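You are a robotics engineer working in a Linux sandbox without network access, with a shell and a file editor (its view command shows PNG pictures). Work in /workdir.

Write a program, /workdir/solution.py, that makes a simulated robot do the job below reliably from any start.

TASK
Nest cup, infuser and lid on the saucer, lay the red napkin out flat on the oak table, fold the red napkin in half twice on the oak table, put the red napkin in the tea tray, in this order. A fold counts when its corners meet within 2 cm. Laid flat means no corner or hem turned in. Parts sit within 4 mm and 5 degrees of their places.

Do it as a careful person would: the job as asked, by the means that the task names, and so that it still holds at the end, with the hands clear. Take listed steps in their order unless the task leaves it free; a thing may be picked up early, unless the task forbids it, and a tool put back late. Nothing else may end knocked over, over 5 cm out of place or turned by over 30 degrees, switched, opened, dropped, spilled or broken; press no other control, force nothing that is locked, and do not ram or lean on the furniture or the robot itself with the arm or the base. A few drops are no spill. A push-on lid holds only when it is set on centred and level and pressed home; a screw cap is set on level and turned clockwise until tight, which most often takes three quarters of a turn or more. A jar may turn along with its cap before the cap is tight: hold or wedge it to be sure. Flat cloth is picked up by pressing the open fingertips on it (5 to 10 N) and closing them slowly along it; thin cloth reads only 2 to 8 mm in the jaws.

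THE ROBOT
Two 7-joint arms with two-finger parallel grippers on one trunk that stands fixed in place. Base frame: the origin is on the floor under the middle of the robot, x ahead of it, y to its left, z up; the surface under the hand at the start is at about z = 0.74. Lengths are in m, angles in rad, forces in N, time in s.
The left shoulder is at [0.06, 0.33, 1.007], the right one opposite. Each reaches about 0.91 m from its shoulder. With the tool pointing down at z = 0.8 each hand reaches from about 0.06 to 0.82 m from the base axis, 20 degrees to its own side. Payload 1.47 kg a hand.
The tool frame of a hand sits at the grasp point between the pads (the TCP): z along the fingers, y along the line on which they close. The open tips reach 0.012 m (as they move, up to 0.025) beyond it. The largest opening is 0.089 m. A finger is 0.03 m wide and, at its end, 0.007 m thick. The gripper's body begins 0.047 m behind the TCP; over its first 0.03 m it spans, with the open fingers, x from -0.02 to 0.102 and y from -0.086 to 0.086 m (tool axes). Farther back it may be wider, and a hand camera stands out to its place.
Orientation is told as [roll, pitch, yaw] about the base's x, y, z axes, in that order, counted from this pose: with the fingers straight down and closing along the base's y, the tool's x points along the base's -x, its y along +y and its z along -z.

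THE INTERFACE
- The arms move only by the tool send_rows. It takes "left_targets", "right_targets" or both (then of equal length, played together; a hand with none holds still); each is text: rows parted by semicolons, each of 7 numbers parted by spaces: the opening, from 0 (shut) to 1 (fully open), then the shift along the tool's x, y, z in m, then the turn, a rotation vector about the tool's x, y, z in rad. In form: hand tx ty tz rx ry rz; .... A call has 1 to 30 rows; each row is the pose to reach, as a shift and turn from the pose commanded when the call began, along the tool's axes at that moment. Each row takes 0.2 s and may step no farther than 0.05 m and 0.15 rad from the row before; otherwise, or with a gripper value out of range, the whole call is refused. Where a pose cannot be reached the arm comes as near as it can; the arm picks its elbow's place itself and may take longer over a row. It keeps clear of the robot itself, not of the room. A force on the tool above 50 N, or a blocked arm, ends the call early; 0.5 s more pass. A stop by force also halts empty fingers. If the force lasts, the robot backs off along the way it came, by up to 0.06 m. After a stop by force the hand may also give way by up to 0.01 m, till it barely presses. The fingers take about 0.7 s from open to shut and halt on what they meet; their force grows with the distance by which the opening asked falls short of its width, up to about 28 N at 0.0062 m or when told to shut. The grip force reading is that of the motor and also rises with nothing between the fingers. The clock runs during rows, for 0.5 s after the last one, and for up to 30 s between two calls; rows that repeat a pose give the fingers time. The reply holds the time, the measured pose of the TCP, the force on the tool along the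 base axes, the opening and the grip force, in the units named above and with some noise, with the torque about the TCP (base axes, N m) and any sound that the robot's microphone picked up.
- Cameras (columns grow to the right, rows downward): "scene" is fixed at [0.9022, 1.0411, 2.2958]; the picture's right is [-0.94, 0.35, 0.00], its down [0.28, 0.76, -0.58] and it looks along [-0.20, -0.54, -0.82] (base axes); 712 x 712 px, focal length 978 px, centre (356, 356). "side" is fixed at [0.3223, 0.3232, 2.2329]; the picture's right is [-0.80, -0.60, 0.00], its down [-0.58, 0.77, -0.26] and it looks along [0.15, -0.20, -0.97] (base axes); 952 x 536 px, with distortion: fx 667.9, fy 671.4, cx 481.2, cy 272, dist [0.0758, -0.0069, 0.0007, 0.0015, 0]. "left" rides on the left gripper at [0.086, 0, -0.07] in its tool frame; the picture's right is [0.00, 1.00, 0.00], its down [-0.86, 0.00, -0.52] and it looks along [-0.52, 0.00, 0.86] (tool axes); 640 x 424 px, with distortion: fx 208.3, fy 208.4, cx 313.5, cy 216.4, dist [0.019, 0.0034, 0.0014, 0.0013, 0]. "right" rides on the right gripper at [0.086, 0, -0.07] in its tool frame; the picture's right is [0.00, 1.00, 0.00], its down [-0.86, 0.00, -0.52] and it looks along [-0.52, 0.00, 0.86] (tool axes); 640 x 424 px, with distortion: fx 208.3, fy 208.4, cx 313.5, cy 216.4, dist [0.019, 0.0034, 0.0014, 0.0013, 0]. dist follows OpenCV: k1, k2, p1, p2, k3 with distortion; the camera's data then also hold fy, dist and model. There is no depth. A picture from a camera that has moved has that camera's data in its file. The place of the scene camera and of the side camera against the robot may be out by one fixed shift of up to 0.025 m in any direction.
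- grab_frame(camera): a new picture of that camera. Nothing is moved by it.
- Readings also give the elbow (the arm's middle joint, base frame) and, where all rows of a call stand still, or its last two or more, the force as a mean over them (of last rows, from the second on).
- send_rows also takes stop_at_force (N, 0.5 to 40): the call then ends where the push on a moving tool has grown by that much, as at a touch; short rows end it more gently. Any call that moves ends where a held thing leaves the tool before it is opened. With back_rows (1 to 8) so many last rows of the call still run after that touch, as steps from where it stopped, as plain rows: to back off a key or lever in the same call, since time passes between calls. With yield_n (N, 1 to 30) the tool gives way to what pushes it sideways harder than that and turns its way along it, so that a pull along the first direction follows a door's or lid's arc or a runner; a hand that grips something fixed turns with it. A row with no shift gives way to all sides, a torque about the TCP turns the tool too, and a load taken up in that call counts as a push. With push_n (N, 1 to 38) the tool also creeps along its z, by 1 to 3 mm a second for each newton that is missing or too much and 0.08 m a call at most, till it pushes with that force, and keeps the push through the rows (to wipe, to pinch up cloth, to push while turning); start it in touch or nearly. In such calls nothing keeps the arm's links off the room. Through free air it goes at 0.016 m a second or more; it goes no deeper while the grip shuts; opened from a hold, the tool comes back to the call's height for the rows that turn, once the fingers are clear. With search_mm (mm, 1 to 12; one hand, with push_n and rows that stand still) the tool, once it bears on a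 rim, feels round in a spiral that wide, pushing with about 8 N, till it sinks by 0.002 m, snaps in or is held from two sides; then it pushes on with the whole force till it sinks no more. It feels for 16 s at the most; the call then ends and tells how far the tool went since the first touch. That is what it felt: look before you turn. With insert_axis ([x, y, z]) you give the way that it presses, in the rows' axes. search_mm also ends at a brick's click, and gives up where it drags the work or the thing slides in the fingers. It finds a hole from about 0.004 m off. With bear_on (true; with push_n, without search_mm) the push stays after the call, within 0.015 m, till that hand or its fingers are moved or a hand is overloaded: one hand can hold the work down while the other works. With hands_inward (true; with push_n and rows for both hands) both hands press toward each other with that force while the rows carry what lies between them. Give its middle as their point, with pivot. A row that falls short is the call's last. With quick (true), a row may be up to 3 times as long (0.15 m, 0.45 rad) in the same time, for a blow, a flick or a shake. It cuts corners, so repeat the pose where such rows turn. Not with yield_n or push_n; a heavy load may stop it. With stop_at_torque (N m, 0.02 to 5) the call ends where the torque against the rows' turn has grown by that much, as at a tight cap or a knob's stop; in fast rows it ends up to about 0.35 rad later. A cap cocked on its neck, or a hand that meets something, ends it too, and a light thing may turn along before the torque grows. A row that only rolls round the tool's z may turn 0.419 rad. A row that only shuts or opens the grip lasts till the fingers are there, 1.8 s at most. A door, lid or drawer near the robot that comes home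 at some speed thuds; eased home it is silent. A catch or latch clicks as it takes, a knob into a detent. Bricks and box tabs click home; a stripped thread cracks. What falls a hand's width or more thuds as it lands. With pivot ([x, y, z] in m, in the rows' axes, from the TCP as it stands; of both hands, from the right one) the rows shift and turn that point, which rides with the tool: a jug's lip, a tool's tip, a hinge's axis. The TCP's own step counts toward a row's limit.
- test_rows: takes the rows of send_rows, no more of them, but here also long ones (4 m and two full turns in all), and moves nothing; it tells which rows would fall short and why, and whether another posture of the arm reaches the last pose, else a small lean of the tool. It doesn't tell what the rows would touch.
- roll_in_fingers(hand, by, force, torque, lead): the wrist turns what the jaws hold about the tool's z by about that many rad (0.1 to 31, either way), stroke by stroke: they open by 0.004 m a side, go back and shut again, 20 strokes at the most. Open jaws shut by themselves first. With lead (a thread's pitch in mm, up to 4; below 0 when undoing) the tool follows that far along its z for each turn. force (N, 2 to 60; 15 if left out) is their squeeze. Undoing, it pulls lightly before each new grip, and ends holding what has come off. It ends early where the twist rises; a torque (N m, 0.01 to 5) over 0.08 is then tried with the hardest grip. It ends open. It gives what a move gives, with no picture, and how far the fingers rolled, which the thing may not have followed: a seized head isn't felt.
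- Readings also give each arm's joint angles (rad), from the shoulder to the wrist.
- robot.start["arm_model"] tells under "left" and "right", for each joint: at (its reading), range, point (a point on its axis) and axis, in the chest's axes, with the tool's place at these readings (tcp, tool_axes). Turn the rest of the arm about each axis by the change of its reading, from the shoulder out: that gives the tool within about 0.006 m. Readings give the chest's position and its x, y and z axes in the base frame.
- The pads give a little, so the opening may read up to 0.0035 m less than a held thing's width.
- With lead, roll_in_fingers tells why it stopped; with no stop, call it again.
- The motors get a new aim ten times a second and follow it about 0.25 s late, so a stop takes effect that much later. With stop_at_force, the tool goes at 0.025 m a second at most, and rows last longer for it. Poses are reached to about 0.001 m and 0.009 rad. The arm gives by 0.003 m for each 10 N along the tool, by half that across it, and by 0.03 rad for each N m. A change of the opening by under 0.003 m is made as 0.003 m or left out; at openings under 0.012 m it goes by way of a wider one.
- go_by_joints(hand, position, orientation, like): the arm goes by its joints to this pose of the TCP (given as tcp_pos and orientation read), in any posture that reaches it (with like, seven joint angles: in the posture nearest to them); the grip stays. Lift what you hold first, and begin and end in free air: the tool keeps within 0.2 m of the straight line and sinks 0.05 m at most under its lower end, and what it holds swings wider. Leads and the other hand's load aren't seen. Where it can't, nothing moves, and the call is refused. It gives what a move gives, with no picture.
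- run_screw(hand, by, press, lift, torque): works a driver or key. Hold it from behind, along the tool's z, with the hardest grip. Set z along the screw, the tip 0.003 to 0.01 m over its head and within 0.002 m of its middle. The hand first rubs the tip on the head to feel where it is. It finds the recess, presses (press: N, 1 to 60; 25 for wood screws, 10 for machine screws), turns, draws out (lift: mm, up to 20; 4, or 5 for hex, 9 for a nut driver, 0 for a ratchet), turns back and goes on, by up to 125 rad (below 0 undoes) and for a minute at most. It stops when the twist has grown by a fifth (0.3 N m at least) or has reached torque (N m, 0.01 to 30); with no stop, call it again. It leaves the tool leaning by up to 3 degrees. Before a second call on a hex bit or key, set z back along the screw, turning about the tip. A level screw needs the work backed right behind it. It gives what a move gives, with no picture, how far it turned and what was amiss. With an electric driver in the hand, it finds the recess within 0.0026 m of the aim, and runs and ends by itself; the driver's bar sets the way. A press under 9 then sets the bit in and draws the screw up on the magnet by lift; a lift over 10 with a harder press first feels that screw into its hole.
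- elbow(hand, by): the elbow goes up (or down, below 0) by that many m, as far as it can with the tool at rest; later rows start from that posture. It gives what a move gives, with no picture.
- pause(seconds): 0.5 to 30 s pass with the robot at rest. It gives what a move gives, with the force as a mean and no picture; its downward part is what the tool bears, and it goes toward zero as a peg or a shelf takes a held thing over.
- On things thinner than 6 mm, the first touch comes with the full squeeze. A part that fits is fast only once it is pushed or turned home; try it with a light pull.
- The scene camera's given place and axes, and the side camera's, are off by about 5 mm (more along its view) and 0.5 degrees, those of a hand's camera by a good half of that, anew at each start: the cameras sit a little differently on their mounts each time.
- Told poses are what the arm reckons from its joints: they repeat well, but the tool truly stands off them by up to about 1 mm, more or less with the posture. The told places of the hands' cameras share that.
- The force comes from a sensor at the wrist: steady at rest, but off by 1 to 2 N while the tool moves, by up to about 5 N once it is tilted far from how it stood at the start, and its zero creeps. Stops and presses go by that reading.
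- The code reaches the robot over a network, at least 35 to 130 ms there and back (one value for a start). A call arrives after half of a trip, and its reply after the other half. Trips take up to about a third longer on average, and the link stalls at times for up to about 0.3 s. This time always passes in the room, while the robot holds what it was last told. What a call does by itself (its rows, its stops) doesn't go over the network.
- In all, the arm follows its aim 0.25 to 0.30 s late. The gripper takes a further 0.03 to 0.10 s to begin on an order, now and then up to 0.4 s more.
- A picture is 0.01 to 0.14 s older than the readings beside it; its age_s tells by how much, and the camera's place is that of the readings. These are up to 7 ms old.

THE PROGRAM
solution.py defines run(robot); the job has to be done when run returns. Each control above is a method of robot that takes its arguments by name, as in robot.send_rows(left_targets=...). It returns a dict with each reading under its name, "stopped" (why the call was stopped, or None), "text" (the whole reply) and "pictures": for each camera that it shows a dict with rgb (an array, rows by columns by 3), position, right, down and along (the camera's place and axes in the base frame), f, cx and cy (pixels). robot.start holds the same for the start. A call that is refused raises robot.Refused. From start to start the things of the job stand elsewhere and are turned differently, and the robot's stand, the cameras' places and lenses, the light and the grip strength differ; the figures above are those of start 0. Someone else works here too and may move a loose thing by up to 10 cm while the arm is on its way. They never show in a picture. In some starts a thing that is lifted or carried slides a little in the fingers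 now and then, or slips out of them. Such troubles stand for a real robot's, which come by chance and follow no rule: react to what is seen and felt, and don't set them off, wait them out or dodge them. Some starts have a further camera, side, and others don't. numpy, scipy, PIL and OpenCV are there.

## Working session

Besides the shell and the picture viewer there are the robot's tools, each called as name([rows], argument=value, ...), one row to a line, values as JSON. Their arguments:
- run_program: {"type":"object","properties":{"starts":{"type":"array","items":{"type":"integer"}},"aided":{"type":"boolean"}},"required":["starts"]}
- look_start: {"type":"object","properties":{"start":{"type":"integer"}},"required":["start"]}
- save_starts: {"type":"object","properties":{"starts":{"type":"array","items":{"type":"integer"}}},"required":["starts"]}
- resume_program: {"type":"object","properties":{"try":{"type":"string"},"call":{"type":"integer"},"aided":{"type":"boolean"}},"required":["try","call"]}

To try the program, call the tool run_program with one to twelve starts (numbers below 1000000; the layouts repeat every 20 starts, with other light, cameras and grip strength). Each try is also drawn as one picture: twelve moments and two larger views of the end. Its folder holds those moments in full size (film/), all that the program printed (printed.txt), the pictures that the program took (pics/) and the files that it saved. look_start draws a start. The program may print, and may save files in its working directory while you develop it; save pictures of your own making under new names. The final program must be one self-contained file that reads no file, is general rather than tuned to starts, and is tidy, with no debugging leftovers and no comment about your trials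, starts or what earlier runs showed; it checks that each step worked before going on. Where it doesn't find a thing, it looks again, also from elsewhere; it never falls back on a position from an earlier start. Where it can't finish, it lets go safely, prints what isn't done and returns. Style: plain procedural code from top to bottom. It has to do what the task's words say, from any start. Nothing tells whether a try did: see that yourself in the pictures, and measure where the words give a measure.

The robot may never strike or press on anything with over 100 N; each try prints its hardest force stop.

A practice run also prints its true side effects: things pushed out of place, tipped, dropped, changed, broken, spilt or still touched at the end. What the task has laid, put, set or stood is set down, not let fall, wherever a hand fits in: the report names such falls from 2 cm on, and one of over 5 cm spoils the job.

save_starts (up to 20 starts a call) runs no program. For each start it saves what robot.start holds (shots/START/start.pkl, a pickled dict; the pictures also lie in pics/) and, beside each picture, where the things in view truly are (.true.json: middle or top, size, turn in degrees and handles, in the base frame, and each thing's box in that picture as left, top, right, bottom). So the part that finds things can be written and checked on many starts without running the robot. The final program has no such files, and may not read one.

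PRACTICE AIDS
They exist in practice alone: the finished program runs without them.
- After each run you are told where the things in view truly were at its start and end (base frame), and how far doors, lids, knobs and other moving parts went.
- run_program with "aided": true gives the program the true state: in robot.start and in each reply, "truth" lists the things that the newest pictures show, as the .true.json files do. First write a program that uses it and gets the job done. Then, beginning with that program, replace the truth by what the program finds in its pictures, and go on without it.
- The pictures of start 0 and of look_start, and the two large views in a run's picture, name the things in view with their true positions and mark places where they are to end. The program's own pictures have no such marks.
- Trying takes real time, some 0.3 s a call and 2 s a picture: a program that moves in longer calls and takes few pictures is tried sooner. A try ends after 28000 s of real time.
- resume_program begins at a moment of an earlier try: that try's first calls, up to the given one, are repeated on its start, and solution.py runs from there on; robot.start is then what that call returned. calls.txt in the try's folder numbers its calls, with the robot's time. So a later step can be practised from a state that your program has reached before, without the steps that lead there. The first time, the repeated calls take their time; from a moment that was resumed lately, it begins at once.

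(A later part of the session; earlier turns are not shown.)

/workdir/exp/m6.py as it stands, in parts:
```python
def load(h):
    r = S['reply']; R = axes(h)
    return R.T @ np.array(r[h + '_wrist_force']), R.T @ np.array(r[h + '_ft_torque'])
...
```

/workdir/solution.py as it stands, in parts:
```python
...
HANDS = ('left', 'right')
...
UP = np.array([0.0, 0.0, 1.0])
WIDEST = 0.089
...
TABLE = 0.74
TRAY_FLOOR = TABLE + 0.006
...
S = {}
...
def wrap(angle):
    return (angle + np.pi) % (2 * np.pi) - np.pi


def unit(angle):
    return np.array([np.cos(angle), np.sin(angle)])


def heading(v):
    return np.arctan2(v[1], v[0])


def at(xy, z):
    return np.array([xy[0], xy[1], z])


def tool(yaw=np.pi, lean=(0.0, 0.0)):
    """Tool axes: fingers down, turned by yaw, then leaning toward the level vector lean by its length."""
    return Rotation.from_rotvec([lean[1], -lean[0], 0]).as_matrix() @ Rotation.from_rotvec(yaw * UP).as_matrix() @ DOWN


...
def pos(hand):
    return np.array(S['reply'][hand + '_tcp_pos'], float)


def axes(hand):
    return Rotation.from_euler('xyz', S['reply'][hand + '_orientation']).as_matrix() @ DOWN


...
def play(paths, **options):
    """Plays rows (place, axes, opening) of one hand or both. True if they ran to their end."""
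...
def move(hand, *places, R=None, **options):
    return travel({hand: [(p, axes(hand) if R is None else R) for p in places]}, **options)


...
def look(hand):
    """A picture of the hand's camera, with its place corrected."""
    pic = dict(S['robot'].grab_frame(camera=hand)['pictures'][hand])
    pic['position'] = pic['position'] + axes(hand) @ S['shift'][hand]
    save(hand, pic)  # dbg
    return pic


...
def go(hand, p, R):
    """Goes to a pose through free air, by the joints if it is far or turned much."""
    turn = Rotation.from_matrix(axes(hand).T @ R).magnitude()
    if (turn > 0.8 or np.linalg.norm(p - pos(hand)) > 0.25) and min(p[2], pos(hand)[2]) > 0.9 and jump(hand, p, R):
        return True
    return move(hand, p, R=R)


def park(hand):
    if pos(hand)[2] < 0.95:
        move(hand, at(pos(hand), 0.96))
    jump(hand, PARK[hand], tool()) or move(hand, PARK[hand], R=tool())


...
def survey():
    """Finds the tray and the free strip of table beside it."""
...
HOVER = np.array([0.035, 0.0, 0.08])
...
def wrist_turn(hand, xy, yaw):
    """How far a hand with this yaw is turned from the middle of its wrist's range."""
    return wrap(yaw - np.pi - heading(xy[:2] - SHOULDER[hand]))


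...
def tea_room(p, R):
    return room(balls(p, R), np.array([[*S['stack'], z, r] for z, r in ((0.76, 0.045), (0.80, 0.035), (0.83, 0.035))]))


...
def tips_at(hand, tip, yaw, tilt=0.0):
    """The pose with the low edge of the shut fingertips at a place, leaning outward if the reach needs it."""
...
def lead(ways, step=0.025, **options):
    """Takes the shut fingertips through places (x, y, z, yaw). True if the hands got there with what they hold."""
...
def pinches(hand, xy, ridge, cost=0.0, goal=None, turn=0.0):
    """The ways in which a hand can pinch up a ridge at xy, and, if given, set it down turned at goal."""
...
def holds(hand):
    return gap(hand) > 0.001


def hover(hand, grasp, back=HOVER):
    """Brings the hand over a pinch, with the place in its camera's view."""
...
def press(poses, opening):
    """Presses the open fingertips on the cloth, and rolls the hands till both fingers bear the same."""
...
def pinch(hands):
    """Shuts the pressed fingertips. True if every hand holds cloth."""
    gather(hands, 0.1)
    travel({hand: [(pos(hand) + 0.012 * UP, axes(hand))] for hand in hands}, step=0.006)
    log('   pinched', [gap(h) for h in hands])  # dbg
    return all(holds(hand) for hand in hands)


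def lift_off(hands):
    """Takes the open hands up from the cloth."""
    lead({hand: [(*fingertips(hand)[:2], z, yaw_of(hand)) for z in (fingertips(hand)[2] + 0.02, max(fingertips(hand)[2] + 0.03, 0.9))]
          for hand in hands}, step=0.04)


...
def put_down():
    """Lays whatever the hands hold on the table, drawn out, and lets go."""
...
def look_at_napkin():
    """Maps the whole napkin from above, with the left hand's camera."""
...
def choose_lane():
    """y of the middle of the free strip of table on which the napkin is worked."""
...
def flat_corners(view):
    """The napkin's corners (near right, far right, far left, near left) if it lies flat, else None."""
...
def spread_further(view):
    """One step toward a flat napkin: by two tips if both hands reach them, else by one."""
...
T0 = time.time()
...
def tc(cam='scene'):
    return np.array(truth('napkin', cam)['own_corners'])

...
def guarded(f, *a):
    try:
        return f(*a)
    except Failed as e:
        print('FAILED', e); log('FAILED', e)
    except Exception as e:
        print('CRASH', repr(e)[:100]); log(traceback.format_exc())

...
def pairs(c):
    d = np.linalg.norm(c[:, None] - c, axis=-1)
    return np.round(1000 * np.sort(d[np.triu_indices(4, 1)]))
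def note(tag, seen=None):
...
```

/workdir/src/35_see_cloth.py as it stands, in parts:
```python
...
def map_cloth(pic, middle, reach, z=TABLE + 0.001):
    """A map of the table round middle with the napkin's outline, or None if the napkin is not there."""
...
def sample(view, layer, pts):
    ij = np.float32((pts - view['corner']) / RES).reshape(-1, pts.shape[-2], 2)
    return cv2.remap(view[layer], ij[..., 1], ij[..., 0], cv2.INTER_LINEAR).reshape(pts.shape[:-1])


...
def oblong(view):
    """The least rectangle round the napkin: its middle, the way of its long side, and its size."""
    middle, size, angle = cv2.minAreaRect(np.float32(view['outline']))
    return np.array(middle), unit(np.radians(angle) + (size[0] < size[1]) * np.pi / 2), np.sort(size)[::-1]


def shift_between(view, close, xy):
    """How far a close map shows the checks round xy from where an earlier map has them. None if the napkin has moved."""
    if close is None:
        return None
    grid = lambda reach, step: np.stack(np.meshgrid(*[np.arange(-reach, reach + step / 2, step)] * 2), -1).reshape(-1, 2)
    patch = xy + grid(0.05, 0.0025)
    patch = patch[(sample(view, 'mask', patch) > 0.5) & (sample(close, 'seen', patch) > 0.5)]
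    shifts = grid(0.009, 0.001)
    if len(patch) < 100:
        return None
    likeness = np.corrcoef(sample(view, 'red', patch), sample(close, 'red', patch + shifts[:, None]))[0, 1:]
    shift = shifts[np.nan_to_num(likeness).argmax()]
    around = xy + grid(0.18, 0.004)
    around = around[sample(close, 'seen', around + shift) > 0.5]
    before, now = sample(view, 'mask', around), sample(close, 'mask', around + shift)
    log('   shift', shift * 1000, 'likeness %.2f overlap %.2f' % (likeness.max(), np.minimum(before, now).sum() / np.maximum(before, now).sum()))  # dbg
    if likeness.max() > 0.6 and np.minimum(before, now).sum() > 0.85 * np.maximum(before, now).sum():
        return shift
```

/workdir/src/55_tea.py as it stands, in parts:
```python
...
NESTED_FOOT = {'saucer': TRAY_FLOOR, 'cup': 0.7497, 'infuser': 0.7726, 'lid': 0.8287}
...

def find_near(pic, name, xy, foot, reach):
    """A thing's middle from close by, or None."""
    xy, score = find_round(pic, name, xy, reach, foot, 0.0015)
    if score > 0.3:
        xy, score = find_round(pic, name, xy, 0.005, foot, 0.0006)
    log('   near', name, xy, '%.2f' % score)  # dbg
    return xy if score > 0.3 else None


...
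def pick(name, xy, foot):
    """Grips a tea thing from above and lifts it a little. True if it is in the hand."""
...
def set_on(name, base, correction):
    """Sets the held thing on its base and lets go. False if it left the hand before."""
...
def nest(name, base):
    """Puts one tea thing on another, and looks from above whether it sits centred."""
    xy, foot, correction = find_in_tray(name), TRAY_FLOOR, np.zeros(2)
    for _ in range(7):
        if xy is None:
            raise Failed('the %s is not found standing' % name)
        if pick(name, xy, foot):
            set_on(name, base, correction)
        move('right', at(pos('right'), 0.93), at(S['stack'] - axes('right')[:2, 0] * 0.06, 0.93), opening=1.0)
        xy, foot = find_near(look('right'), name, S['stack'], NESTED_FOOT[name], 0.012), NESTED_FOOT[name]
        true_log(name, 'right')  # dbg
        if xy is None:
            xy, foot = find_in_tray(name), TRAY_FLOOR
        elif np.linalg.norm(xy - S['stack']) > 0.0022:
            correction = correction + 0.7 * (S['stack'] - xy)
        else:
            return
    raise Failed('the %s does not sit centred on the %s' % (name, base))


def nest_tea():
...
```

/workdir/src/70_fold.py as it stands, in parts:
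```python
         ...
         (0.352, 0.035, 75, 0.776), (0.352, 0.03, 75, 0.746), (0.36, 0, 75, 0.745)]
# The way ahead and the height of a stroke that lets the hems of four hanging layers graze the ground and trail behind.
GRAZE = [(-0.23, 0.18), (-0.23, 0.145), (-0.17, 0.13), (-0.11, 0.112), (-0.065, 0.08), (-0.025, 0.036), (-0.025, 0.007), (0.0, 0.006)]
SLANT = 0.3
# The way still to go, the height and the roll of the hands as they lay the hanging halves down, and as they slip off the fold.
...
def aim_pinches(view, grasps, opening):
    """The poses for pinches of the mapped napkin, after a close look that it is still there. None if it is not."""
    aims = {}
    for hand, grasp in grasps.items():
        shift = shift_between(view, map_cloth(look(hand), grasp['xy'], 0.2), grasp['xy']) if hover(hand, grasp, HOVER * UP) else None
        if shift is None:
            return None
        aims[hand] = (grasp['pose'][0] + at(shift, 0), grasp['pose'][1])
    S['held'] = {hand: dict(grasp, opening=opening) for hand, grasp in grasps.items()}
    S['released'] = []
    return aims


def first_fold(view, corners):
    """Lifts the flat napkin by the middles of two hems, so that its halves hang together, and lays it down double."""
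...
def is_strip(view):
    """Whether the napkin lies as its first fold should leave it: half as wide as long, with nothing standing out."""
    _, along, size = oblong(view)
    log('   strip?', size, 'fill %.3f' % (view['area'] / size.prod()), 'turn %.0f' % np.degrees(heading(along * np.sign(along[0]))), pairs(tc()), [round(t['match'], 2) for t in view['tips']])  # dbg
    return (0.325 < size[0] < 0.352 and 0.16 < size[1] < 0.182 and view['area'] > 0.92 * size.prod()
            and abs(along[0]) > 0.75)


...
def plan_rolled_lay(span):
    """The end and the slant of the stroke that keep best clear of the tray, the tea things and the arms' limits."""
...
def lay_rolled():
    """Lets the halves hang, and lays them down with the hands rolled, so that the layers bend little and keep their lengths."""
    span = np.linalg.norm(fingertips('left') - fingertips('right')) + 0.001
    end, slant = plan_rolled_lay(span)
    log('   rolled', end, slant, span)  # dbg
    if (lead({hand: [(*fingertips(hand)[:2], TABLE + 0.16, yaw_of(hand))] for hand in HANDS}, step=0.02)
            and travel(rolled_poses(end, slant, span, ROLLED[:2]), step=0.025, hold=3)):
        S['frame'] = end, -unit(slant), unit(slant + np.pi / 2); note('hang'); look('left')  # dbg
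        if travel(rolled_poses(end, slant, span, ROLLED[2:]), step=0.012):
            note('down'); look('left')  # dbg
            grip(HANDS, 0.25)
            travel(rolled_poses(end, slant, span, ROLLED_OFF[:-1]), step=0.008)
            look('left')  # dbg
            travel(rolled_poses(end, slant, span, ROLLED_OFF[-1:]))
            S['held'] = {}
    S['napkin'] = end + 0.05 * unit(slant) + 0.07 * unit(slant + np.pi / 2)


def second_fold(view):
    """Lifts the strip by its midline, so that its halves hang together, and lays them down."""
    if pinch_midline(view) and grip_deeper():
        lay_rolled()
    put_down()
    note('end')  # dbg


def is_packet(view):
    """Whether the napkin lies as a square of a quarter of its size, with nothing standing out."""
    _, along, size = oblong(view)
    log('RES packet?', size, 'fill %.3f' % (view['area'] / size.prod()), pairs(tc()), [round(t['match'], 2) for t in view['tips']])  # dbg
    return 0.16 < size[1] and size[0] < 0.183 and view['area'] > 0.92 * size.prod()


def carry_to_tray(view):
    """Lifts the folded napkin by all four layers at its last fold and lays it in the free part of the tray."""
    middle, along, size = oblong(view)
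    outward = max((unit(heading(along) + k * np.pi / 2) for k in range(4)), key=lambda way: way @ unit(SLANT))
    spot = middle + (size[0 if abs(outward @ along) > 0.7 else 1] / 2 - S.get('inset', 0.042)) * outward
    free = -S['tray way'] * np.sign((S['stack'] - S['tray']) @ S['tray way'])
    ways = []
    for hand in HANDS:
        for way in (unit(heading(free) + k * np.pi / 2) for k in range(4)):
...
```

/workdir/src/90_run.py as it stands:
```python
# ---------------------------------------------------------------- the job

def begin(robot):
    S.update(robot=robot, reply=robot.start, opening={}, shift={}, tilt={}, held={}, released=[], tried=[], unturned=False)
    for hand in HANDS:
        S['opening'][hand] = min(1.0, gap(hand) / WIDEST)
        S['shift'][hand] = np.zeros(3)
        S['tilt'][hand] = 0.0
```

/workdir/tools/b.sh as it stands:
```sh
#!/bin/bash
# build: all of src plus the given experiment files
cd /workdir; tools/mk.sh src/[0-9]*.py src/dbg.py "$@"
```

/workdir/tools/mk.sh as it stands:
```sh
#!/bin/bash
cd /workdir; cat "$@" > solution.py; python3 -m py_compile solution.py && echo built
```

```bash
cd /workdir; cp -r src src_bak_1910; python - <<'EOF'
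import re
p='src/70_fold.py'; s=open(p).read()
s=s.replace('''# The way ahead and the height of a stroke that lets the hems of four hanging layers graze the ground and trail behind.
GRAZE = [(-0.23, 0.18), (-0.23, 0.145), (-0.17, 0.13), (-0.11, 0.112), (-0.065, 0.08), (-0.025, 0.036), (-0.025, 0.007), (0.0, 0.006)]
''','')
s=s[:s.index('def carry_to_tray')].rstrip()+'\n'
s=s.replace("""        shift = shift_between(view, map_cloth(look(hand), grasp['xy'], 0.2), grasp['xy']) if hover(hand, grasp, HOVER * UP) else None
        if shift is None:
            return None
""","""        close = map_cloth(look(hand), grasp['xy'], 0.2) if hover(hand, grasp, HOVER * UP) else None
        shift, alike = shift_between(view, close, grasp['xy']) if close else (None, 0.0)
        if alike < 0.85 - 0.2 * S['doubts']:
            S['doubts'] = min(S['doubts'] + 1, 2)
            return None
""")
s=s.replace("    S['released'] = []\n    return aims","    S['released'], S['doubts'] = [], 0\n    return aims")
s=s.replace("            S['held'] = {}\n    S['napkin'] = end + 0.05","            S['held'] = {}\n    S['fold side'] = -unit(slant)\n    S['napkin'] = end + 0.05")
open(p,'w').write(s)
p='src/35_see_cloth.py'; s=open(p).read()
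s=s[:s.index('def shift_between')]+'''def shift_between(view, close, xy):
    """How far a close map shows the checks round xy from where an earlier map has them, and how alike the maps are (0 to 1)."""
    grid = lambda reach, step: np.stack(np.meshgrid(*[np.arange(-reach, reach + step / 2, step)] * 2), -1).reshape(-1, 2)
    patch = xy + grid(0.05, 0.0025)
    patch = patch[(sample(view, 'mask', patch) > 0.5) & (sample(close, 'seen', patch) > 0.5)]
    shifts = grid(0.009, 0.001)
    if len(patch) < 100:
        return np.zeros(2), 0.0
    likeness = np.nan_to_num(np.corrcoef(sample(view, 'red', patch), sample(close, 'red', patch + shifts[:, None]))[0, 1:])
    shift = shifts[likeness.argmax()] * (likeness.max() > 0.6)
    around = xy + grid(0.18, 0.004)
    around = around[sample(close, 'seen', around + shift) > 0.5]
    before, now = sample(view, 'mask', around), sample(close, 'mask', around + shift)
    log('   shift', shift * 1000, 'likeness %.2f overlap %.2f' % (likeness.max(), np.minimum(before, now).sum() / np.maximum(before, now).sum()))  # dbg
    return shift, min(likeness.max() + 0.25, np.minimum(before, now).sum() / np.maximum(before, now).sum())
'''
open(p,'w').write(s)
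p='src/90_run.py'; s=open(p).read()
s=s.replace("unturned=False)","unturned=False, doubts=0)")
open(p,'w').write(s)
p='src/55_tea.py'; s=open(p).read()
s=s.replace('''def find_near(pic, name, xy, foot, reach):''','''def find_near(pic, name, xy, foot, reach, least=0.3):''').replace("return xy if score > 0.3 else None","return xy if score > least else None")
s=s.replace('''        if pick(name, xy, foot):
            set_on(name, base, correction)
        move('right', at(pos('right'), 0.93), at(S['stack'] - axes('right')[:2, 0] * 0.06, 0.93), opening=1.0)
        xy, foot = find_near(look('right'), name, S['stack'], NESTED_FOOT[name], 0.012), NESTED_FOOT[name]
''','''        if pick(name, xy, foot):
            set_on(name, base, correction)
        move('right', at(pos('right'), 0.93), at(S['stack'] - axes('right')[:2, 0] * 0.06, 0.93), opening=1.0)
        xy, foot = find_near(look('right'), name, S['stack'], NESTED_FOOT[name], 0.012, 0.7), NESTED_FOOT[name]
''').replace("> 0.0022:","> 0.0026:")
open(p,'w').write(s)
EOF
cat > src/75_stow.py <<'EOF'

# ---------------------------------------------------------------- putting the napkin in the tray

SWEEP = 0.97
# The way ahead and the height of a stroke that sets the hanging hems on the ground and lays the layers down after them.
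LAY = [(-0.17, 0.29), (-0.17, 0.135), (-0.125, 0.118), (-0.085, 0.095), (-0.05, 0.065), (-0.025, 0.033), (-0.02, 0.008), (0, 0.005)]


def plan_carry(view):
    """The pinch that sweeps up the last fold, and the way along the tray in which it is laid down."""
    middle, along, _ = oblong(view)
    outward = max((unit(heading(along) + k * np.pi / 2) for k in range(4)), key=lambda way: way @ S['fold side'])
    across = outward[::-1] * [-1, 1]
    a, s = np.array([outward, across]) @ (view['outline'] - middle).T
    spot = middle + (a[abs(s) < 0.02].max() - 0.004 - SWEEP * WIDEST / 2) * outward
    S['frame'] = middle, -outward, -across; note('carry')  # dbg
    free = S['tray way'] * np.sign((S['tray'] - S['stack']) @ S['tray way'])
    ways = []
    for hand in HANDS:
        for way, goal in ((free, S['tray'] + 0.13 * free), (-free, S['tray'] + 0.005 * free)):
            turn = wrap(heading(way) - heading(outward))
            ways += [dict(grasp, hand=hand, way=way, goal=goal, turn=turn) for grasp in pinches(hand, spot, across, 0.05 * abs(turn), goal, turn)]
    return min(ways, key=lambda way: way['cost'], default=None)


def pat(hand, xy, yaw):
    """Presses the ruck that the pinch has left flat, with the open fingers set along it."""
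    yaw = min((yaw + np.pi / 2, yaw - np.pi / 2), key=lambda y: abs(wrist_turn(hand, xy, y)) - 30 * min(tea_room(at(xy, 0.77), tool(y)), 0.03))
    p, R = tips_at(hand, at(xy, TRAY_FLOOR), yaw)
    move(hand, p + 0.05 * UP, R=R, opening=0.9)
    move(hand, p - 0.003 * UP, step=0.01)
    play({hand: [(pos(hand), R, 0.9)] * 10}, push_n=8)
    move(hand, pos(hand) + 0.04 * UP, step=0.02)


def carry_to_tray(view):
    """Lifts the folded napkin by all four layers at its last fold and lays it in the free part of the tray. True if it got there."""
    grasp = plan_carry(view)
    if grasp is None:
        return False
    hand, way, goal, yaw = grasp['hand'], grasp['way'], grasp['goal'], grasp['yaw'] + grasp['turn']
    log('   carry', hand, way, goal, round(grasp['cost'], 2), grasp['yaw'], grasp['tilt'], grasp['turn'])  # dbg
    if hand == 'right':
        park('left')
    places = lambda steps: {hand: [(*(goal + ahead * way), TRAY_FLOOR + z, yaw) for ahead, z in steps]}
    aims = aim_pinches(view, {hand: grasp}, SWEEP)
    if aims:
        press(aims, SWEEP)
    if not (aims and pinch([hand])):
        put_down()
        return False
    note('pinch'); look(hand)  # dbg
    lifted = [(*(grasp['xy'] - 0.03 * S['fold side']), z, grasp['yaw']) for z in (TABLE + 0.1, TRAY_FLOOR + LAY[0][1])]
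    if not (lead({hand: lifted}) and lead(places(LAY[:2]), hold=2) and holds(hand)):
        put_down()
        return False
    S['frame'] = goal, -way, way[::-1] * [1, -1]; note('hang'); look(hand)  # dbg
    lead(places(LAY[2:-2]), step=0.02)
    lead(places(LAY[-2:]), step=0.008)
    note('down')  # dbg
    p, R = pos(hand), axes(hand)
    for rows in (((0.005, 0, 0.3), (0.015, 0, 0.6)), ((0.015, 0.02, 0.7), (0.015, 0.045, 0.7))):
        play({hand: [(p + at(ahead * way, z), R, g) for ahead, z, g in rows]})
    S['held'] = {}
    look(hand)  # dbg
    pat(hand, goal, yaw)
    note('end'); look(hand)  # dbg
    lift_off([hand])
    park(hand)
    S['napkin'] = goal - 0.042 * way
    return True
EOF
cat > exp/w1.py <<'EOF'
def job(robot):
    begin(robot)
    survey()
    nest_tea()
    choose_lane()
    log('lane', S['lane'], S['tray side'], S['edge'], S['stack'], S['tray'], np.degrees(heading(S['tray way'])), S['shift'])
    folds = tries = 0
    for _ in range(40):
        if time.time() - T0 > 1500: return print('timeout', folds)
        view = look_at_napkin()
        corners = flat_corners(view)
        if corners is not None:
            first_fold(view, corners); folds, tries = 1, 0
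        elif folds == 2 and is_packet(view) and tries < 4:
            tries += 1
            if carry_to_tray(view):
                for z in (1.0, 1.1):
                    R = tool(np.pi, (0.22, 0))
                    go('right', at(S['napkin'], z + 0.03) - R @ [0.086, 0, -0.07], R); look('right')
                park('right')
                return print('done', pairs(tc()))
        elif folds and is_strip(view) and tries < 2:
            second_fold(view); folds = 2; tries += 1
        else:
            spread_further(view); folds = 0
def run(robot):
    guarded(job, robot)
EOF
tools/b.sh exp/w1.py; python - <<'EOF'
import json, numpy as np
exec(open('/workdir/solution.py').read())
L=json.load(open('/workdir/layouts.json'))
log=lambda *a:None; note=lambda *a:None
for i,l in enumerate(L):
    S.update(tray=np.array(l['tray']),edge=l['edge'],stack=np.array(l['stack'])); S['tray way']=unit(np.radians(l['yaw'])); choose_lane()
    end,slant=plan_rolled_lay(0.147); S['fold side']=-unit(slant)
    u,v=unit(slant),unit(slant+np.pi/2); mid=end+0.07*u+0.07*v
    t=np.linspace(-0.088,0.088,50)[:,None]
    view={'outline':np.concatenate([mid+t*u+0.088*v,mid+t*u-0.088*v,mid+t*v+0.088*u,mid+t*v-0.088*u])}
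    g=plan_carry(view)
    print(i,end,slant,g['hand'],g['goal'].round(2),g['way'].round(1),'cost %.2f tilt %.2f turn %.1f wrist %.1f'%(g['cost'],g['tilt'],g['turn'],wrist_turn(g['hand'],g['xy'],g['yaw'])))
EOF
```

```text
built
0 [0.5  0.05] 0.3 right [ 0.58 -0.18] [0.3 1. ] cost 0.20 tilt 0.00 turn -2.2 wrist 1.1
1 [0.5  0.05] 0.3 right [ 0.43 -0.43] [-0.9 -0.4] cost 0.09 tilt 0.00 turn 0.1 wrist 1.1
2 [0.5  0.05] 0.3 right [ 0.49 -0.36] [-0.9 -0.4] cost 0.09 tilt 0.00 turn 0.1 wrist 1.1
3 [0.46 0.19] 0.3 left [ 0.46 -0.12] [-0.1 -1. ] cost 0.15 tilt 0.00 turn 1.2 wrist -1.1
4 [0.5  0.05] 0.3 left [ 0.41 -0.23] [-1.  -0.3] cost 0.07 tilt 0.00 turn -0.0 wrist -0.8
5 [0.5  0.05] 0.3 right [ 0.5  -0.29] [0.4 0.9] cost 0.20 tilt 0.00 turn -2.3 wrist 1.1
6 [0.5  0.05] 0.3 left [ 0.49 -0.18] [-1. -0.] cost 0.08 tilt 0.00 turn -0.3 wrist -0.8
7 [0.46 0.15] 0.3 right [ 0.5  -0.16] [-0.4  0.9] cost 0.15 tilt 0.00 turn -1.4 wrist 0.9
8 [0.46 0.2 ] 0.15 left [ 0.44 -0.1 ] [-0.1 -1. ] cost 0.17 tilt 0.00 turn 1.3 wrist -1.3
9 [0.5  0.05] 0.3 right [ 0.49 -0.5 ] [ 0.3 -1. ] cost 0.16 tilt 0.00 turn 1.6 wrist 1.1
10 [0.5  0.05] 0.3 right [ 0.41 -0.3 ] [-1.  -0.2] cost 0.09 tilt 0.00 turn -0.1 wrist 1.1
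11 [0.5  0.05] 0.3 right [ 0.5 -0.3] [-1.  0.] cost 0.10 tilt 0.00 turn -0.3 wrist 1.1
12 [0.5  0.05] 0.3 right [ 0.4  -0.41] [0. 1.] cost 0.18 tilt 0.00 turn -1.9 wrist 1.1
13 [0.5  0.05] 0.3 left [ 0.42 -0.2 ] [-0.8  0.6] cost 0.11 tilt 0.00 turn -0.9 wrist -0.8
14 [0.5  0.05] 0.3 left [ 0.45 -0.2 ] [-0.9  0.3] cost 0.10 tilt 0.00 turn -0.6 wrist -0.8
15 [0.5  0.05] 0.3 right [ 0.56 -0.36] [-1.  -0.2] cost 0.09 tilt 0.00 turn -0.1 wrist 1.1
16 [0.46 0.2 ] 0.15 left [ 0.45 -0.23] [-0.3 -1. ] cost 0.16 tilt 0.00 turn 1.2 wrist -1.3
17 [0.5  0.05] 0.3 left [ 0.46 -0.15] [0.1 1. ] cost 0.16 tilt 0.00 turn -1.9 wrist -0.8
18 [0.5  0.05] 0.3 left [ 0.46 -0.2 ] [-0.6  0.8] cost 0.13 tilt 0.00 turn -1.2 wrist -0.8
19 [0.5  0.08] 0.3 right [ 0.54 -0.25] [-0.6  0.8] cost 0.14 tilt 0.00 turn -1.2 wrist 1.0
```

```bash
cd /workdir; sed -i "s/0.05 \* abs(turn), goal, turn)\]/0.05 * abs(turn) + 0.5 * (hand == 'left'), goal, turn)]/" src/75_stow.py; tools/b.sh exp/w1.py; cat > /tmp/pc.py <<'EOF'
import json, numpy as np
exec(open('/workdir/solution.py').read())
L=json.load(open('/workdir/layouts.json'))
log=lambda *a:None; note=lambda *a:None
for i,l in enumerate(L):
    S.update(tray=np.array(l['tray']),edge=l['edge'],stack=np.array(l['stack'])); S['tray way']=unit(np.radians(l['yaw'])); choose_lane()
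    end,slant=plan_rolled_lay(0.147); S['fold side']=-unit(slant)
    u,v=unit(slant),unit(slant+np.pi/2); mid=end+0.07*u+0.07*v
    t=np.linspace(-0.088,0.088,50)[:,None]
    view={'outline':np.concatenate([mid+t*u+0.088*v,mid+t*u-0.088*v,mid+t*v+0.088*u,mid+t*v-0.088*u])}
    g=plan_carry(view)
    if i in (3,7,8,16,4,13,19): print(i,end,slant,g['hand'],g['goal'].round(2),g['way'].round(1),'cost %.2f tilt %.2f turn %.1f wrist %.1f'%(g['cost'],g['tilt'],g['turn'],wrist_turn(g['hand'],g['xy'],g['yaw'])))
EOF
python /tmp/pc.py
```

```text
built
3 [0.46 0.19] 0.3 right [0.47 0.01] [0.1 1. ] cost 0.27 tilt -0.20 turn -2.0 wrist 0.9
4 [0.5  0.05] 0.3 right [ 0.41 -0.23] [-1.  -0.3] cost 0.09 tilt 0.00 turn -0.0 wrist 1.1
7 [0.46 0.15] 0.3 right [ 0.5  -0.16] [-0.4  0.9] cost 0.15 tilt 0.00 turn -1.4 wrist 0.9
8 [0.46 0.2 ] 0.15 right [ 0.44 -0.1 ] [-0.1 -1. ] cost 0.23 tilt -0.20 turn 1.3 wrist 0.8
13 [0.5  0.05] 0.3 right [ 0.42 -0.2 ] [-0.8  0.6] cost 0.13 tilt 0.00 turn -0.9 wrist 1.1
16 [0.46 0.2 ] 0.15 right [ 0.49 -0.11] [0.3 1. ] cost 0.26 tilt -0.20 turn -2.0 wrist 0.8
19 [0.5  0.08] 0.3 right [ 0.54 -0.25] [-0.6  0.8] cost 0.14 tilt 0.00 turn -1.2 wrist 1.0
```

run_program(starts=[4,6,2,5,11,3], aided=true)

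```text
start 4: the program ran to its end; ended at 598 s after 356 calls; force stops 0; side effects: none; picture: runs/180_start4/film.png
truly, at the start (base frame, m): green cup middle [0.538, -0.135, 0.783], turned 17.0 degrees; steel infuser middle [0.571, -0.24, 0.777], turned 17.0 degrees; green lid middle [0.459, -0.218, 0.761], turned 17.0 degrees; red napkin middle [0.672, 0.414, 0.755], its own corners [[0.716, 0.432, 0.742], [0.757, 0.375, 0.741], [0.666, 0.261, 0.741], [0.569, 0.518, 0.741]], 36% lying open; oak table top [0.674, -0.085, 0.74], turned 90.0 degrees; tea tray top [0.535, -0.194, 0.746], turned -163.0 degrees; tea tray middle [0.535, -0.194, 0.751], turned -163.0 degrees; saucer middle [0.686, -0.146, 0.752], turned 17.0 degrees
truly, at the end (base frame, m): green cup middle [0.685, -0.148, 0.787], turned 17.0 degrees; steel infuser middle [0.683, -0.148, 0.804], turned 18.0 degrees; green lid middle [0.683, -0.148, 0.844], turned 17.0 degrees; red napkin middle [0.465, 0.251, 0.741], its own corners [[0.304, 0.413, 0.741], [0.573, 0.416, 0.741], [0.583, 0.087, 0.741], [0.302, 0.082, 0.741]], 90% lying open; oak table top [0.674, -0.085, 0.74], turned 90.0 degrees; tea tray top [0.535, -0.194, 0.746], turned -163.0 degrees; saucer middle [0.686, -0.146, 0.752], turned 17.0 degrees; tea tray middle [0.535, -0.194, 0.751], turned -163.0 degrees
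timeout 0

start 6: the program ran to its end; ended at 591 s after 318 calls; force stops 0; side effects: none; picture: runs/180_start6/film.png
truly, at the start (base frame, m): green cup middle [0.469, -0.238, 0.783], turned -180.0 degrees; steel infuser middle [0.469, -0.128, 0.777], turned -180.0 degrees; green lid middle [0.569, -0.182, 0.761], turned -180.0 degrees; red napkin middle [0.615, 0.418, 0.755], its own corners [[0.656, 0.47, 0.741], [0.716, 0.398, 0.743], [0.647, 0.308, 0.741], [0.493, 0.501, 0.741]], 33% lying open; oak table top [0.624, -0.035, 0.74], turned 90.0 degrees; tea tray top [0.489, -0.183, 0.746], turned 0.0 degrees
truly, at the end (base frame, m): green cup middle [0.33, -0.186, 0.787], turned -179.0 degrees; steel infuser middle [0.328, -0.185, 0.804], turned 180.0 degrees; green lid middle [0.328, -0.184, 0.844], turned -180.0 degrees; red napkin middle [0.522, 0.127, 0.744], its own corners [[0.598, 0.218, 0.745], [0.561, 0.229, 0.741], [0.559, 0.226, 0.744], [0.561, 0.227, 0.742]], 28% lying open; oak table top [0.624, -0.035, 0.74], turned 90.0 degrees; tea tray top [0.489, -0.183, 0.746], turned 0.0 degrees; tea tray middle [0.489, -0.183, 0.751], turned 0.0 degrees; saucer middle [0.331, -0.184, 0.752], turned -179.0 degrees
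timeout 2

start 2: the program ran to its end; ended at 570 s after 321 calls; force stops 0; side effects: none; picture: runs/180_start2/film.png
truly, at the start (base frame, m): green cup middle [0.485, -0.415, 0.783], turned -157.0 degrees; steel infuser middle [0.441, -0.314, 0.777], turned -157.0 degrees; green lid middle [0.555, -0.325, 0.761], turned -157.0 degrees; red napkin middle [0.663, 0.242, 0.758], its own corners [[0.692, 0.284, 0.741], [0.76, 0.246, 0.742], [0.719, 0.116, 0.741], [0.548, 0.272, 0.745]], 32% lying open; oak table top [0.624, -0.235, 0.74], turned 90.0 degrees; tea tray top [0.481, -0.357, 0.746], turned 23.0 degrees; tea tray middle [0.481, -0.357, 0.751], turned 23.0 degrees; saucer middle [0.336, -0.42, 0.752], turned -157.0 degrees
truly, at the end (base frame, m): green cup middle [0.337, -0.42, 0.787], turned -155.0 degrees; steel infuser middle [0.336, -0.42, 0.804], turned -157.0 degrees; green lid middle [0.335, -0.42, 0.844], turned -156.0 degrees; red napkin middle [0.48, 0.068, 0.751], its own corners [[0.452, 0.068, 0.741], [0.368, -0.019, 0.741], [0.618, 0.02, 0.741], [0.533, 0.074, 0.757]], 31% lying open; oak table top [0.624, -0.235, 0.74], turned 90.0 degrees; tea tray top [0.481, -0.357, 0.746], turned 23.0 degrees; tea tray middle [0.481, -0.357, 0.751], turned 23.0 degrees; saucer middle [0.336, -0.42, 0.752], turned -157.0 degrees
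timeout 0

start 5: the program ran to its end; ended at 450 s after 285 calls; force stops 0; side effects: none; picture: runs/180_start5/film.png
truly, at the start (base frame, m): green cup middle [0.491, -0.447, 0.783], turned -112.0 degrees; steel infuser middle [0.388, -0.406, 0.777], turned -112.0 degrees; green lid middle [0.476, -0.334, 0.761], turned -112.0 degrees; red napkin middle [0.604, 0.284, 0.757], its own corners [[0.628, 0.335, 0.741], [0.709, 0.296, 0.741], [0.653, 0.18, 0.741], [0.504, 0.36, 0.741]], 31% lying open; oak table top [0.624, -0.185, 0.74], turned 90.0 degrees; tea tray top [0.447, -0.408, 0.746], turned 68.0 degrees; tea tray middle [0.447, -0.408, 0.751], turned 68.0 degrees; saucer middle [0.389, -0.555, 0.752], turned -112.0 degrees
truly, at the end (base frame, m): green cup middle [0.389, -0.556, 0.787], turned -112.0 degrees; steel infuser middle [0.388, -0.556, 0.804], turned -112.0 degrees; green lid middle [0.388, -0.556, 0.844], turned -112.0 degrees; red napkin middle [0.49, -0.323, 0.753], its own corners [[0.529, -0.422, 0.747], [0.54, -0.417, 0.747], [0.528, -0.417, 0.747], [0.533, -0.412, 0.75]], 21% lying open; oak table top [0.624, -0.185, 0.74], turned 90.0 degrees; tea tray top [0.447, -0.408, 0.746], turned 68.0 degrees; tea tray middle [0.447, -0.408, 0.751], turned 68.0 degrees; saucer middle [0.389, -0.555, 0.752], turned -112.0 degrees
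done [ 5.  8.  9. 11. 12. 12.]

start 11: the program ran to its end; ended at 87 s after 60 calls; force stops 0; side effects: tea infuser is still touched; picture: runs/180_start11/film.png
truly, at the start (base frame, m): green cup middle [0.474, -0.355, 0.783], turned 179.0 degrees; steel infuser middle [0.476, -0.245, 0.777], turned 179.0 degrees; green lid middle [0.575, -0.303, 0.761], turned 179.0 degrees; red napkin middle [0.557, 0.316, 0.759], its own corners [[0.583, 0.366, 0.741], [0.653, 0.298, 0.741], [0.577, 0.169, 0.741], [0.444, 0.367, 0.743]], 31% lying open; oak table top [0.624, -0.185, 0.74], turned 90.0 degrees; tea tray top [0.495, -0.301, 0.746], turned -1.0 degrees; tea tray middle [0.495, -0.301, 0.751], turned -1.0 degrees; saucer middle [0.337, -0.297, 0.752], turned 179.0 degrees
truly, at the end (base frame, m): green cup middle [0.324, -0.3, 0.792], turned 178.0 degrees; steel infuser middle [0.316, -0.301, 0.847], turned 180.0 degrees; green lid middle [0.575, -0.303, 0.761], turned 179.0 degrees; red napkin middle [0.557, 0.316, 0.759], its own corners [[0.583, 0.366, 0.741], [0.653, 0.298, 0.741], [0.577, 0.169, 0.741], [0.444, 0.367, 0.743]], 31% lying open; oak table top [0.624, -0.185, 0.74], turned 90.0 degrees; tea tray top [0.495, -0.301, 0.746], turned -1.0 degrees; saucer middle [0.337, -0.297, 0.752], turned 179.0 degrees; tea tray middle [0.495, -0.301, 0.751], turned -1.0 degrees
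FAILED the infuser does not go on the cup

start 3: the program ran to its end; ended at 415 s after 256 calls; force stops 0; side effects: none; picture: runs/180_start3/film.png
truly, at the start (base frame, m): green cup middle [0.513, -0.147, 0.783], turned -96.0 degrees; steel infuser middle [0.403, -0.136, 0.777], turned -96.0 degrees; green lid middle [0.468, -0.042, 0.761], turned -96.0 degrees; red napkin middle [0.632, 0.459, 0.754], its own corners [[0.668, 0.498, 0.74], [0.729, 0.443, 0.741], [0.614, 0.32, 0.741], [0.503, 0.517, 0.741]], 37% lying open; oak table top [0.674, -0.035, 0.74], turned 90.0 degrees; tea tray top [0.46, -0.122, 0.746], turned 84.0 degrees; tea tray middle [0.46, -0.122, 0.751], turned 84.0 degrees; saucer middle [0.444, -0.279, 0.752], turned -96.0 degrees
truly, at the end (base frame, m): green cup middle [0.443, -0.279, 0.787], turned -96.0 degrees; steel infuser middle [0.441, -0.277, 0.804], turned -96.0 degrees; green lid middle [0.441, -0.277, 0.844], turned -96.0 degrees; red napkin middle [0.481, -0.01, 0.751], its own corners [[0.541, -0.1, 0.753], [0.535, -0.099, 0.747], [0.558, -0.085, 0.747], [0.562, -0.072, 0.747]], 23% lying open; oak table top [0.674, -0.035, 0.74], turned 90.0 degrees; tea tray top [0.46, -0.122, 0.746], turned 84.0 degrees; saucer middle [0.444, -0.279, 0.752], turned -96.0 degrees; tea tray middle [0.46, -0.122, 0.751], turned 84.0 degrees
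done [ 9. 14. 23. 27. 36. 38.]
```

```bash
cd /workdir; for s in 4 6 2; do echo "== $s"; grep -E "RES|strip\?|flat\?|carry|stop|pair|drag|lane" runs/180_start$s/log.txt | cut -c1-170; done
```

```text
== 4
  41.5   54    stop: stopped in row 6 (right hand): the force on the tool changed by as much as was asked; the commanded pose now lies on the row's line, as far along as 
  67.1   95    stop: stopped in row 17 (right hand): the force on the tool changed by as much as was asked; the commanded pose now lies on the row's line, as far along as
  92.3  131    stop: stopped in row 7 (right hand): the force on the tool changed by as much as was asked; the commanded pose now lies on the row's line, as far along as 
 100.0  141 lane 0.2497112558246079 -0.0002887441753920833 0.55 [ 0.6839 -0.148 ] [ 0.535 -0.195] 18.0 {'left': array([-0.0031,  0.0037,  0.0095]), 'right': array([-0.001
 103.5  146 drag (array([0.5662, 0.5192]), 0.82, 3) (array([0.6655, 0.2652]), 0.95, 0)
 129.8  206 drag (array([0.5704, 0.5201]), 0.84, 3) (array([0.6625, 0.2553]), 0.94, 0)
 155.8  281    stop: stopped in row 2 (left hand): the held thing left the tool; the commanded pose is now the measured one {'left': array([0.3795, 0.1393, 0.7678])}
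 165.4  298 pair (array([0.4732, 0.4424]), 0.88, 3) (array([0.3711, 0.1346]), 0.68, 0)
 205.8  396    flat? [0.2856 0.278  0.1713 0.3192] area 0.0754 out -0.0549 0.0417 [0.73, 0.95, 0.66, 0.85]
 205.8  396 pair (array([0.636 , 0.4032]), 0.66, 1) (array([0.633 , 0.1252]), 0.95, 1)
 255.2  521    flat? [0.3292 0.326  0.3229 0.3294] area 0.1089 out -0.0077 0.0094 [0.94, 0.94, 0.9, 0.93]
 306.5  673    strip? [0.3443 0.1703] fill 0.955 turn 15 [  8.  13. 328. 328. 336. 336.] [0.95, 0.79, 0.84, 0.6]
 306.5  674 RES start a [-162 -170  166  166] s [87 77 79 72] z [1 2 9 6] max 336 tip [-66   7] 0.0423 0.0428
 327.0  738 RES pinch a [-131 -129  129  129] s [78 75 78 72] z [1 2 8 6] max 261 tip [-2 76] 0.0032 0.0036
 339.7  797 RES deeper a [-118 -116  114  119] s [89 88 79 70] z [1 2 4 6] max 238 tip [-1 76] 0.0032 0.0027
 345.6  833 RES hang a [-191 -189 -191 -192] s [180 174 140 121] z [23 33 40 22] max 59 tip [-170  143] 0.0032 0.0027
 351.1  867 RES down a [-130 -108 -119 -136] s [184 190 152 133] z [ 2  1  3 10] max 64 tip [ -1 144] 0.0032 0.0027
 356.9  886 RES end a [-130 -109 -119 -136] s [184 190 152 133] z [ 2  1  3 10] max 64 tip [-20 143] 0.0224 0.0216
 365.3  897 RES packet? [0.2054 0.1859] fill 0.811 [22. 26. 34. 40. 52. 64.] [0.26, 0.64, 0.65, 0.96, 0.61]
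 365.3  898    strip? [0.2054 0.1859] fill 0.811 turn -59 [22. 26. 34. 40. 52. 64.] [0.26, 0.64, 0.65, 0.96, 0.61]
 365.3  898 pair (array([0.5705, 0.2626]), 0.64, 1) (array([0.6326, 0.0744]), 0.96, 1)
 413.3 1041 pair (array([0.4201, 0.1656]), 0.85, 1) (array([0.5158, 0.0326]), 0.55, 3)
 441.2 1139    stop: stopped in row 3 (right hand): the force on the tool changed by as much as was asked; the commanded pose now lies on the row's line, as far along as 
 465.0 1241 pair (array([0.4607, 0.3687]), 0.84, 1) (array([0.3197, 0.1767]), 0.83, 2)
 489.2 1316    stop: [('right hand out of reach, approached as far as the arm can', 'row 5 (row 5: the arm would meet the other arm; short by 0.014 m and 0.0 rad)')] {'ri
 490.0 1319    stop: [('right hand out of reach, approached as far as the arm can', 'row 1 (row 1: the arm would meet the other arm; short by 0.039 m and 0.0 rad)')] {'ri
 501.5 1352 pair (array([0.4391, 0.3772]), 0.6, 1) (array([0.4923, 0.2185]), 0.78, 3)
 526.6 1418    stop: stopped in row 4 (left hand): the force on the tool changed by as much as was asked; the commanded pose now lies on the row's line, as far along as t
 554.1 1490    flat? [0.235  0.2889 0.3309 0.1784] area 0.0672 out -0.0363 0.0437 [0.83, 0.94, 0.82, 0.93]
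 554.1 1490 pair (array([0.628 , 0.3177]), 0.82, 1) (array([0.5062, 0.0557]), 0.94, 0)
== 6
  43.7   54    stop: stopped in row 6 (right hand): the force on the tool changed by as much as was asked; the commanded pose now lies on the row's line, as far along as 
  73.1   98    stop: stopped in row 16 (right hand): the force on the tool changed by as much as was asked; the commanded pose now lies on the row's line, as far along as
 106.0  145    stop: stopped in row 6 (right hand): the force on the tool changed by as much as was asked; the commanded pose now lies on the row's line, as far along as 
 113.7  155 lane 0.19500000000000006 -0.05499999999999994 0.594 [ 0.3276 -0.184 ] [ 0.49  -0.185] 0.0 {'left': array([-0.0021,  0.0022,  0.0017]), 'right': array([-0.0065
 117.0  160 drag (array([0.4957, 0.5027]), 0.95, 3) (array([0.6488, 0.311 ]), 0.66, 0)
 153.7  269    flat? [0.3273 0.2058 0.227  0.3278] area 0.0727 out -0.0311 0.0228 [0.85, 0.75, 0.95, 0.96]
 153.7  270 pair (array([0.4013, 0.3793]), 0.96, 3) (array([0.3366, 0.0579]), 0.85, 0)
 205.4  408 pair (array([0.6165, 0.364 ]), 0.96, 2) (array([0.6137, 0.0412]), 0.95, 1)
 260.1  539 pair (array([0.6393, 0.0473]), 0.79, 1) (array([0.3142, 0.0255]), 0.96, 0)
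 317.3  694    flat? [0.2961 0.3254 0.3258 0.3328] area 0.1034 out -0.0088 0.0059 [0.95, 0.7, 0.93, 0.93]
 317.3  694 pair (array([0.6288, 0.3615]), 0.93, 1) (array([0.6031, 0.0371]), 0.7, 0)
 342.2  755    stop: stopped in row 3 (right hand): the held thing left the tool; the commanded pose is now the measured one {'left': array([0.5919, 0.3483, 0.7735]), 'ri
 359.8  801    flat? [0.299  0.3245 0.3308 0.3322] area 0.1041 out -0.0072 0.0056 [0.96, 0.81, 0.96, 0.93]
 359.8  801 pair (array([0.6095, 0.0396]), 0.81, 0) (array([0.3106, 0.0459]), 0.96, 3)
 392.1  901    stop: stopped in row 5 (left hand): the force on the tool changed by as much as was asked; the commanded pose now lies on the row's line, as far along as t
 417.8  977 pair (array([0.6293, 0.059 ]), 0.56, 3) (array([0.3038, 0.0507]), 0.94, 2)
 474.5 1125    flat? [0.3322 0.3287 0.332  0.3304] area 0.1102 out -0.0084 0.0071 [0.95, 0.97, 0.92, 0.91]
 523.9 1272    flat? [0.3266 0.1667 0.3315 0.1609] area 0.0555 out -0.0050 0.0078 [0.76, 0.88, 0.94, 0.94]
 523.9 1273    strip? [0.338  0.1708] fill 0.961 turn 20 [  2.   3. 329. 331. 332. 334.] [0.88, 0.94, 0.76, 0.94]
 523.9 1273 RES start a [-172 -169  161  160] s [77 77 77 78] z [1 2 2 1] max 334 tip [-69  23] 0.0429 0.0425
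 545.1 1330 RES pinch a [-128 -125  128  128] s [84 84 75 77] z [1 2 3 1] max 257 tip [-1 77] 0.0033 0.003
 572.2 1431 RES deeper a [-127 -116   95   90] s [74 77 87 88] z [1 3 2 1] max 222 tip [-1 77] 0.0033 0.003
 578.3 1465 RES hang a [-160 -162 -176 -175] s [132 149 147 147] z [11 37 50 45] max 45 tip [-170  143] 0.0033 0.003
 584.0 1495 RES down a [-143 -111 -107 -110] s [132 152 151 151] z [5 1 5 2] max 41 tip [ -1 143] 0.0033 0.0033
 590.9 1516 RES end a [-143 -111 -108 -111] s [132 153 151 151] z [5 1 4 2] max 40 tip [-20 143] 0.0226 0.0226
== 2
  46.5   58    stop: stopped in row 6 (right hand): the force on the tool changed by as much as was asked; the commanded pose now lies on the row's line, as far along as 
  74.5  101    stop: stopped in row 17 (right hand): the force on the tool changed by as much as was asked; the commanded pose now lies on the row's line, as far along as
 103.3  144    stop: stopped in row 5 (right hand): the force on the tool changed by as much as was asked; the commanded pose now lies on the row's line, as far along as 
 111.6  154 lane 0.10312152867043795 -0.14687847132956205 0.392 [ 0.3354 -0.4188] [ 0.485 -0.355] 22.500000000000004 {'left': array([-0.002 ,  0.0013,  0.0009]), 'right':
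 115.5  160 pair (array([0.5435, 0.2687]), 0.96, 3) (array([0.714 , 0.1164]), 0.94, 0)
 169.2  304    flat? [0.329  0.3226 0.3275 0.3315] area 0.1074 out -0.0066 0.0034 [0.91, 0.98, 0.98, 0.96]
 169.2  304 pair (array([0.6072, 0.2845]), 0.98, 2) (array([ 0.641 , -0.0364]), 0.98, 1)
 229.3  449    flat? [0.3345 0.3303 0.3312 0.3345] area 0.1107 out -0.0057 0.0031 [0.95, 0.98, 0.96, 0.97]
 281.0  609    flat? [0.328  0.1683 0.3321 0.163 ] area 0.0560 out -0.0053 0.0052 [0.7, 0.83, 0.98, 0.95]
 281.0  609    strip? [0.3395 0.1687] fill 0.978 turn 20 [  2.   5. 335. 337. 337. 338.] [0.7, 0.95, 0.98, 0.83]
 281.0  611 RES start a [-164 -165  171  173] s [82 84 81 80] z [1 2 5 1] max 338 tip [-62  26] 0.0429 0.0423
 300.4  670 RES pinch a [-135 -131  134  139] s [74 78 80 79] z [1 1 5 1] max 274 tip [ 3 76] 0.0027 0.0045
 314.1  729 RES deeper a [-114 -110  117  127] s [79 83 84 79] z [1 1 4 1] max 241 tip [ 2 75] 0.0033 0.0048
 320.3  773 RES hang a [-173 -170 -191 -184] s [141 153 153 143] z [17 31 43 21] max 34 tip [-170  140] 0.0033 0.0048
 325.8  813 RES down a [-140 -122 -118 -138] s [135 147 149 137] z [1 1 7 1] max 27 tip [ -1 139] 0.0033 0.0048
 332.6  836 RES end a [-140 -122 -119 -137] s [135 147 147 136] z [1 1 6 1] max 25 tip [-21 140] 0.0219 0.0219
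 341.2  846 RES packet? [0.1768 0.1741] fill 0.897 [ 3.  6. 19. 22. 22. 25.] [0.7, 0.54, 0.89, 0.66]
 341.2  847    strip? [0.1768 0.1741] fill 0.897 turn 18 [ 3.  6. 19. 22. 22. 25.] [0.7, 0.54, 0.89, 0.66]
 341.2  847 pair (array([0.4131, 0.1736]), 0.7, 1) (array([0.6206, 0.0611]), 0.89, 1)
 371.4  959    stop: stopped in row 4 (left hand): the force on the tool changed by as much as was asked; the commanded pose now lies on the row's line, as far along as t
 398.7 1040 pair (array([0.5466, 0.1835]), 0.67, 0) (array([0.298 , 0.0092]), 0.43, 1)
 439.4 1152 pair (array([0.4524, 0.2247]), 0.48, 1) (array([ 0.3885, -0.0969]), 0.96, 2)
 481.8 1263 pair (array([0.2942, 0.1733]), 0.49, 1) (array([0.5655, 0.1397]), 0.68, 2)
 536.7 1418 pair (array([0.6155, 0.0406]), 0.92, 0) (array([ 0.322 , -0.0018]), 0.67, 3)
```

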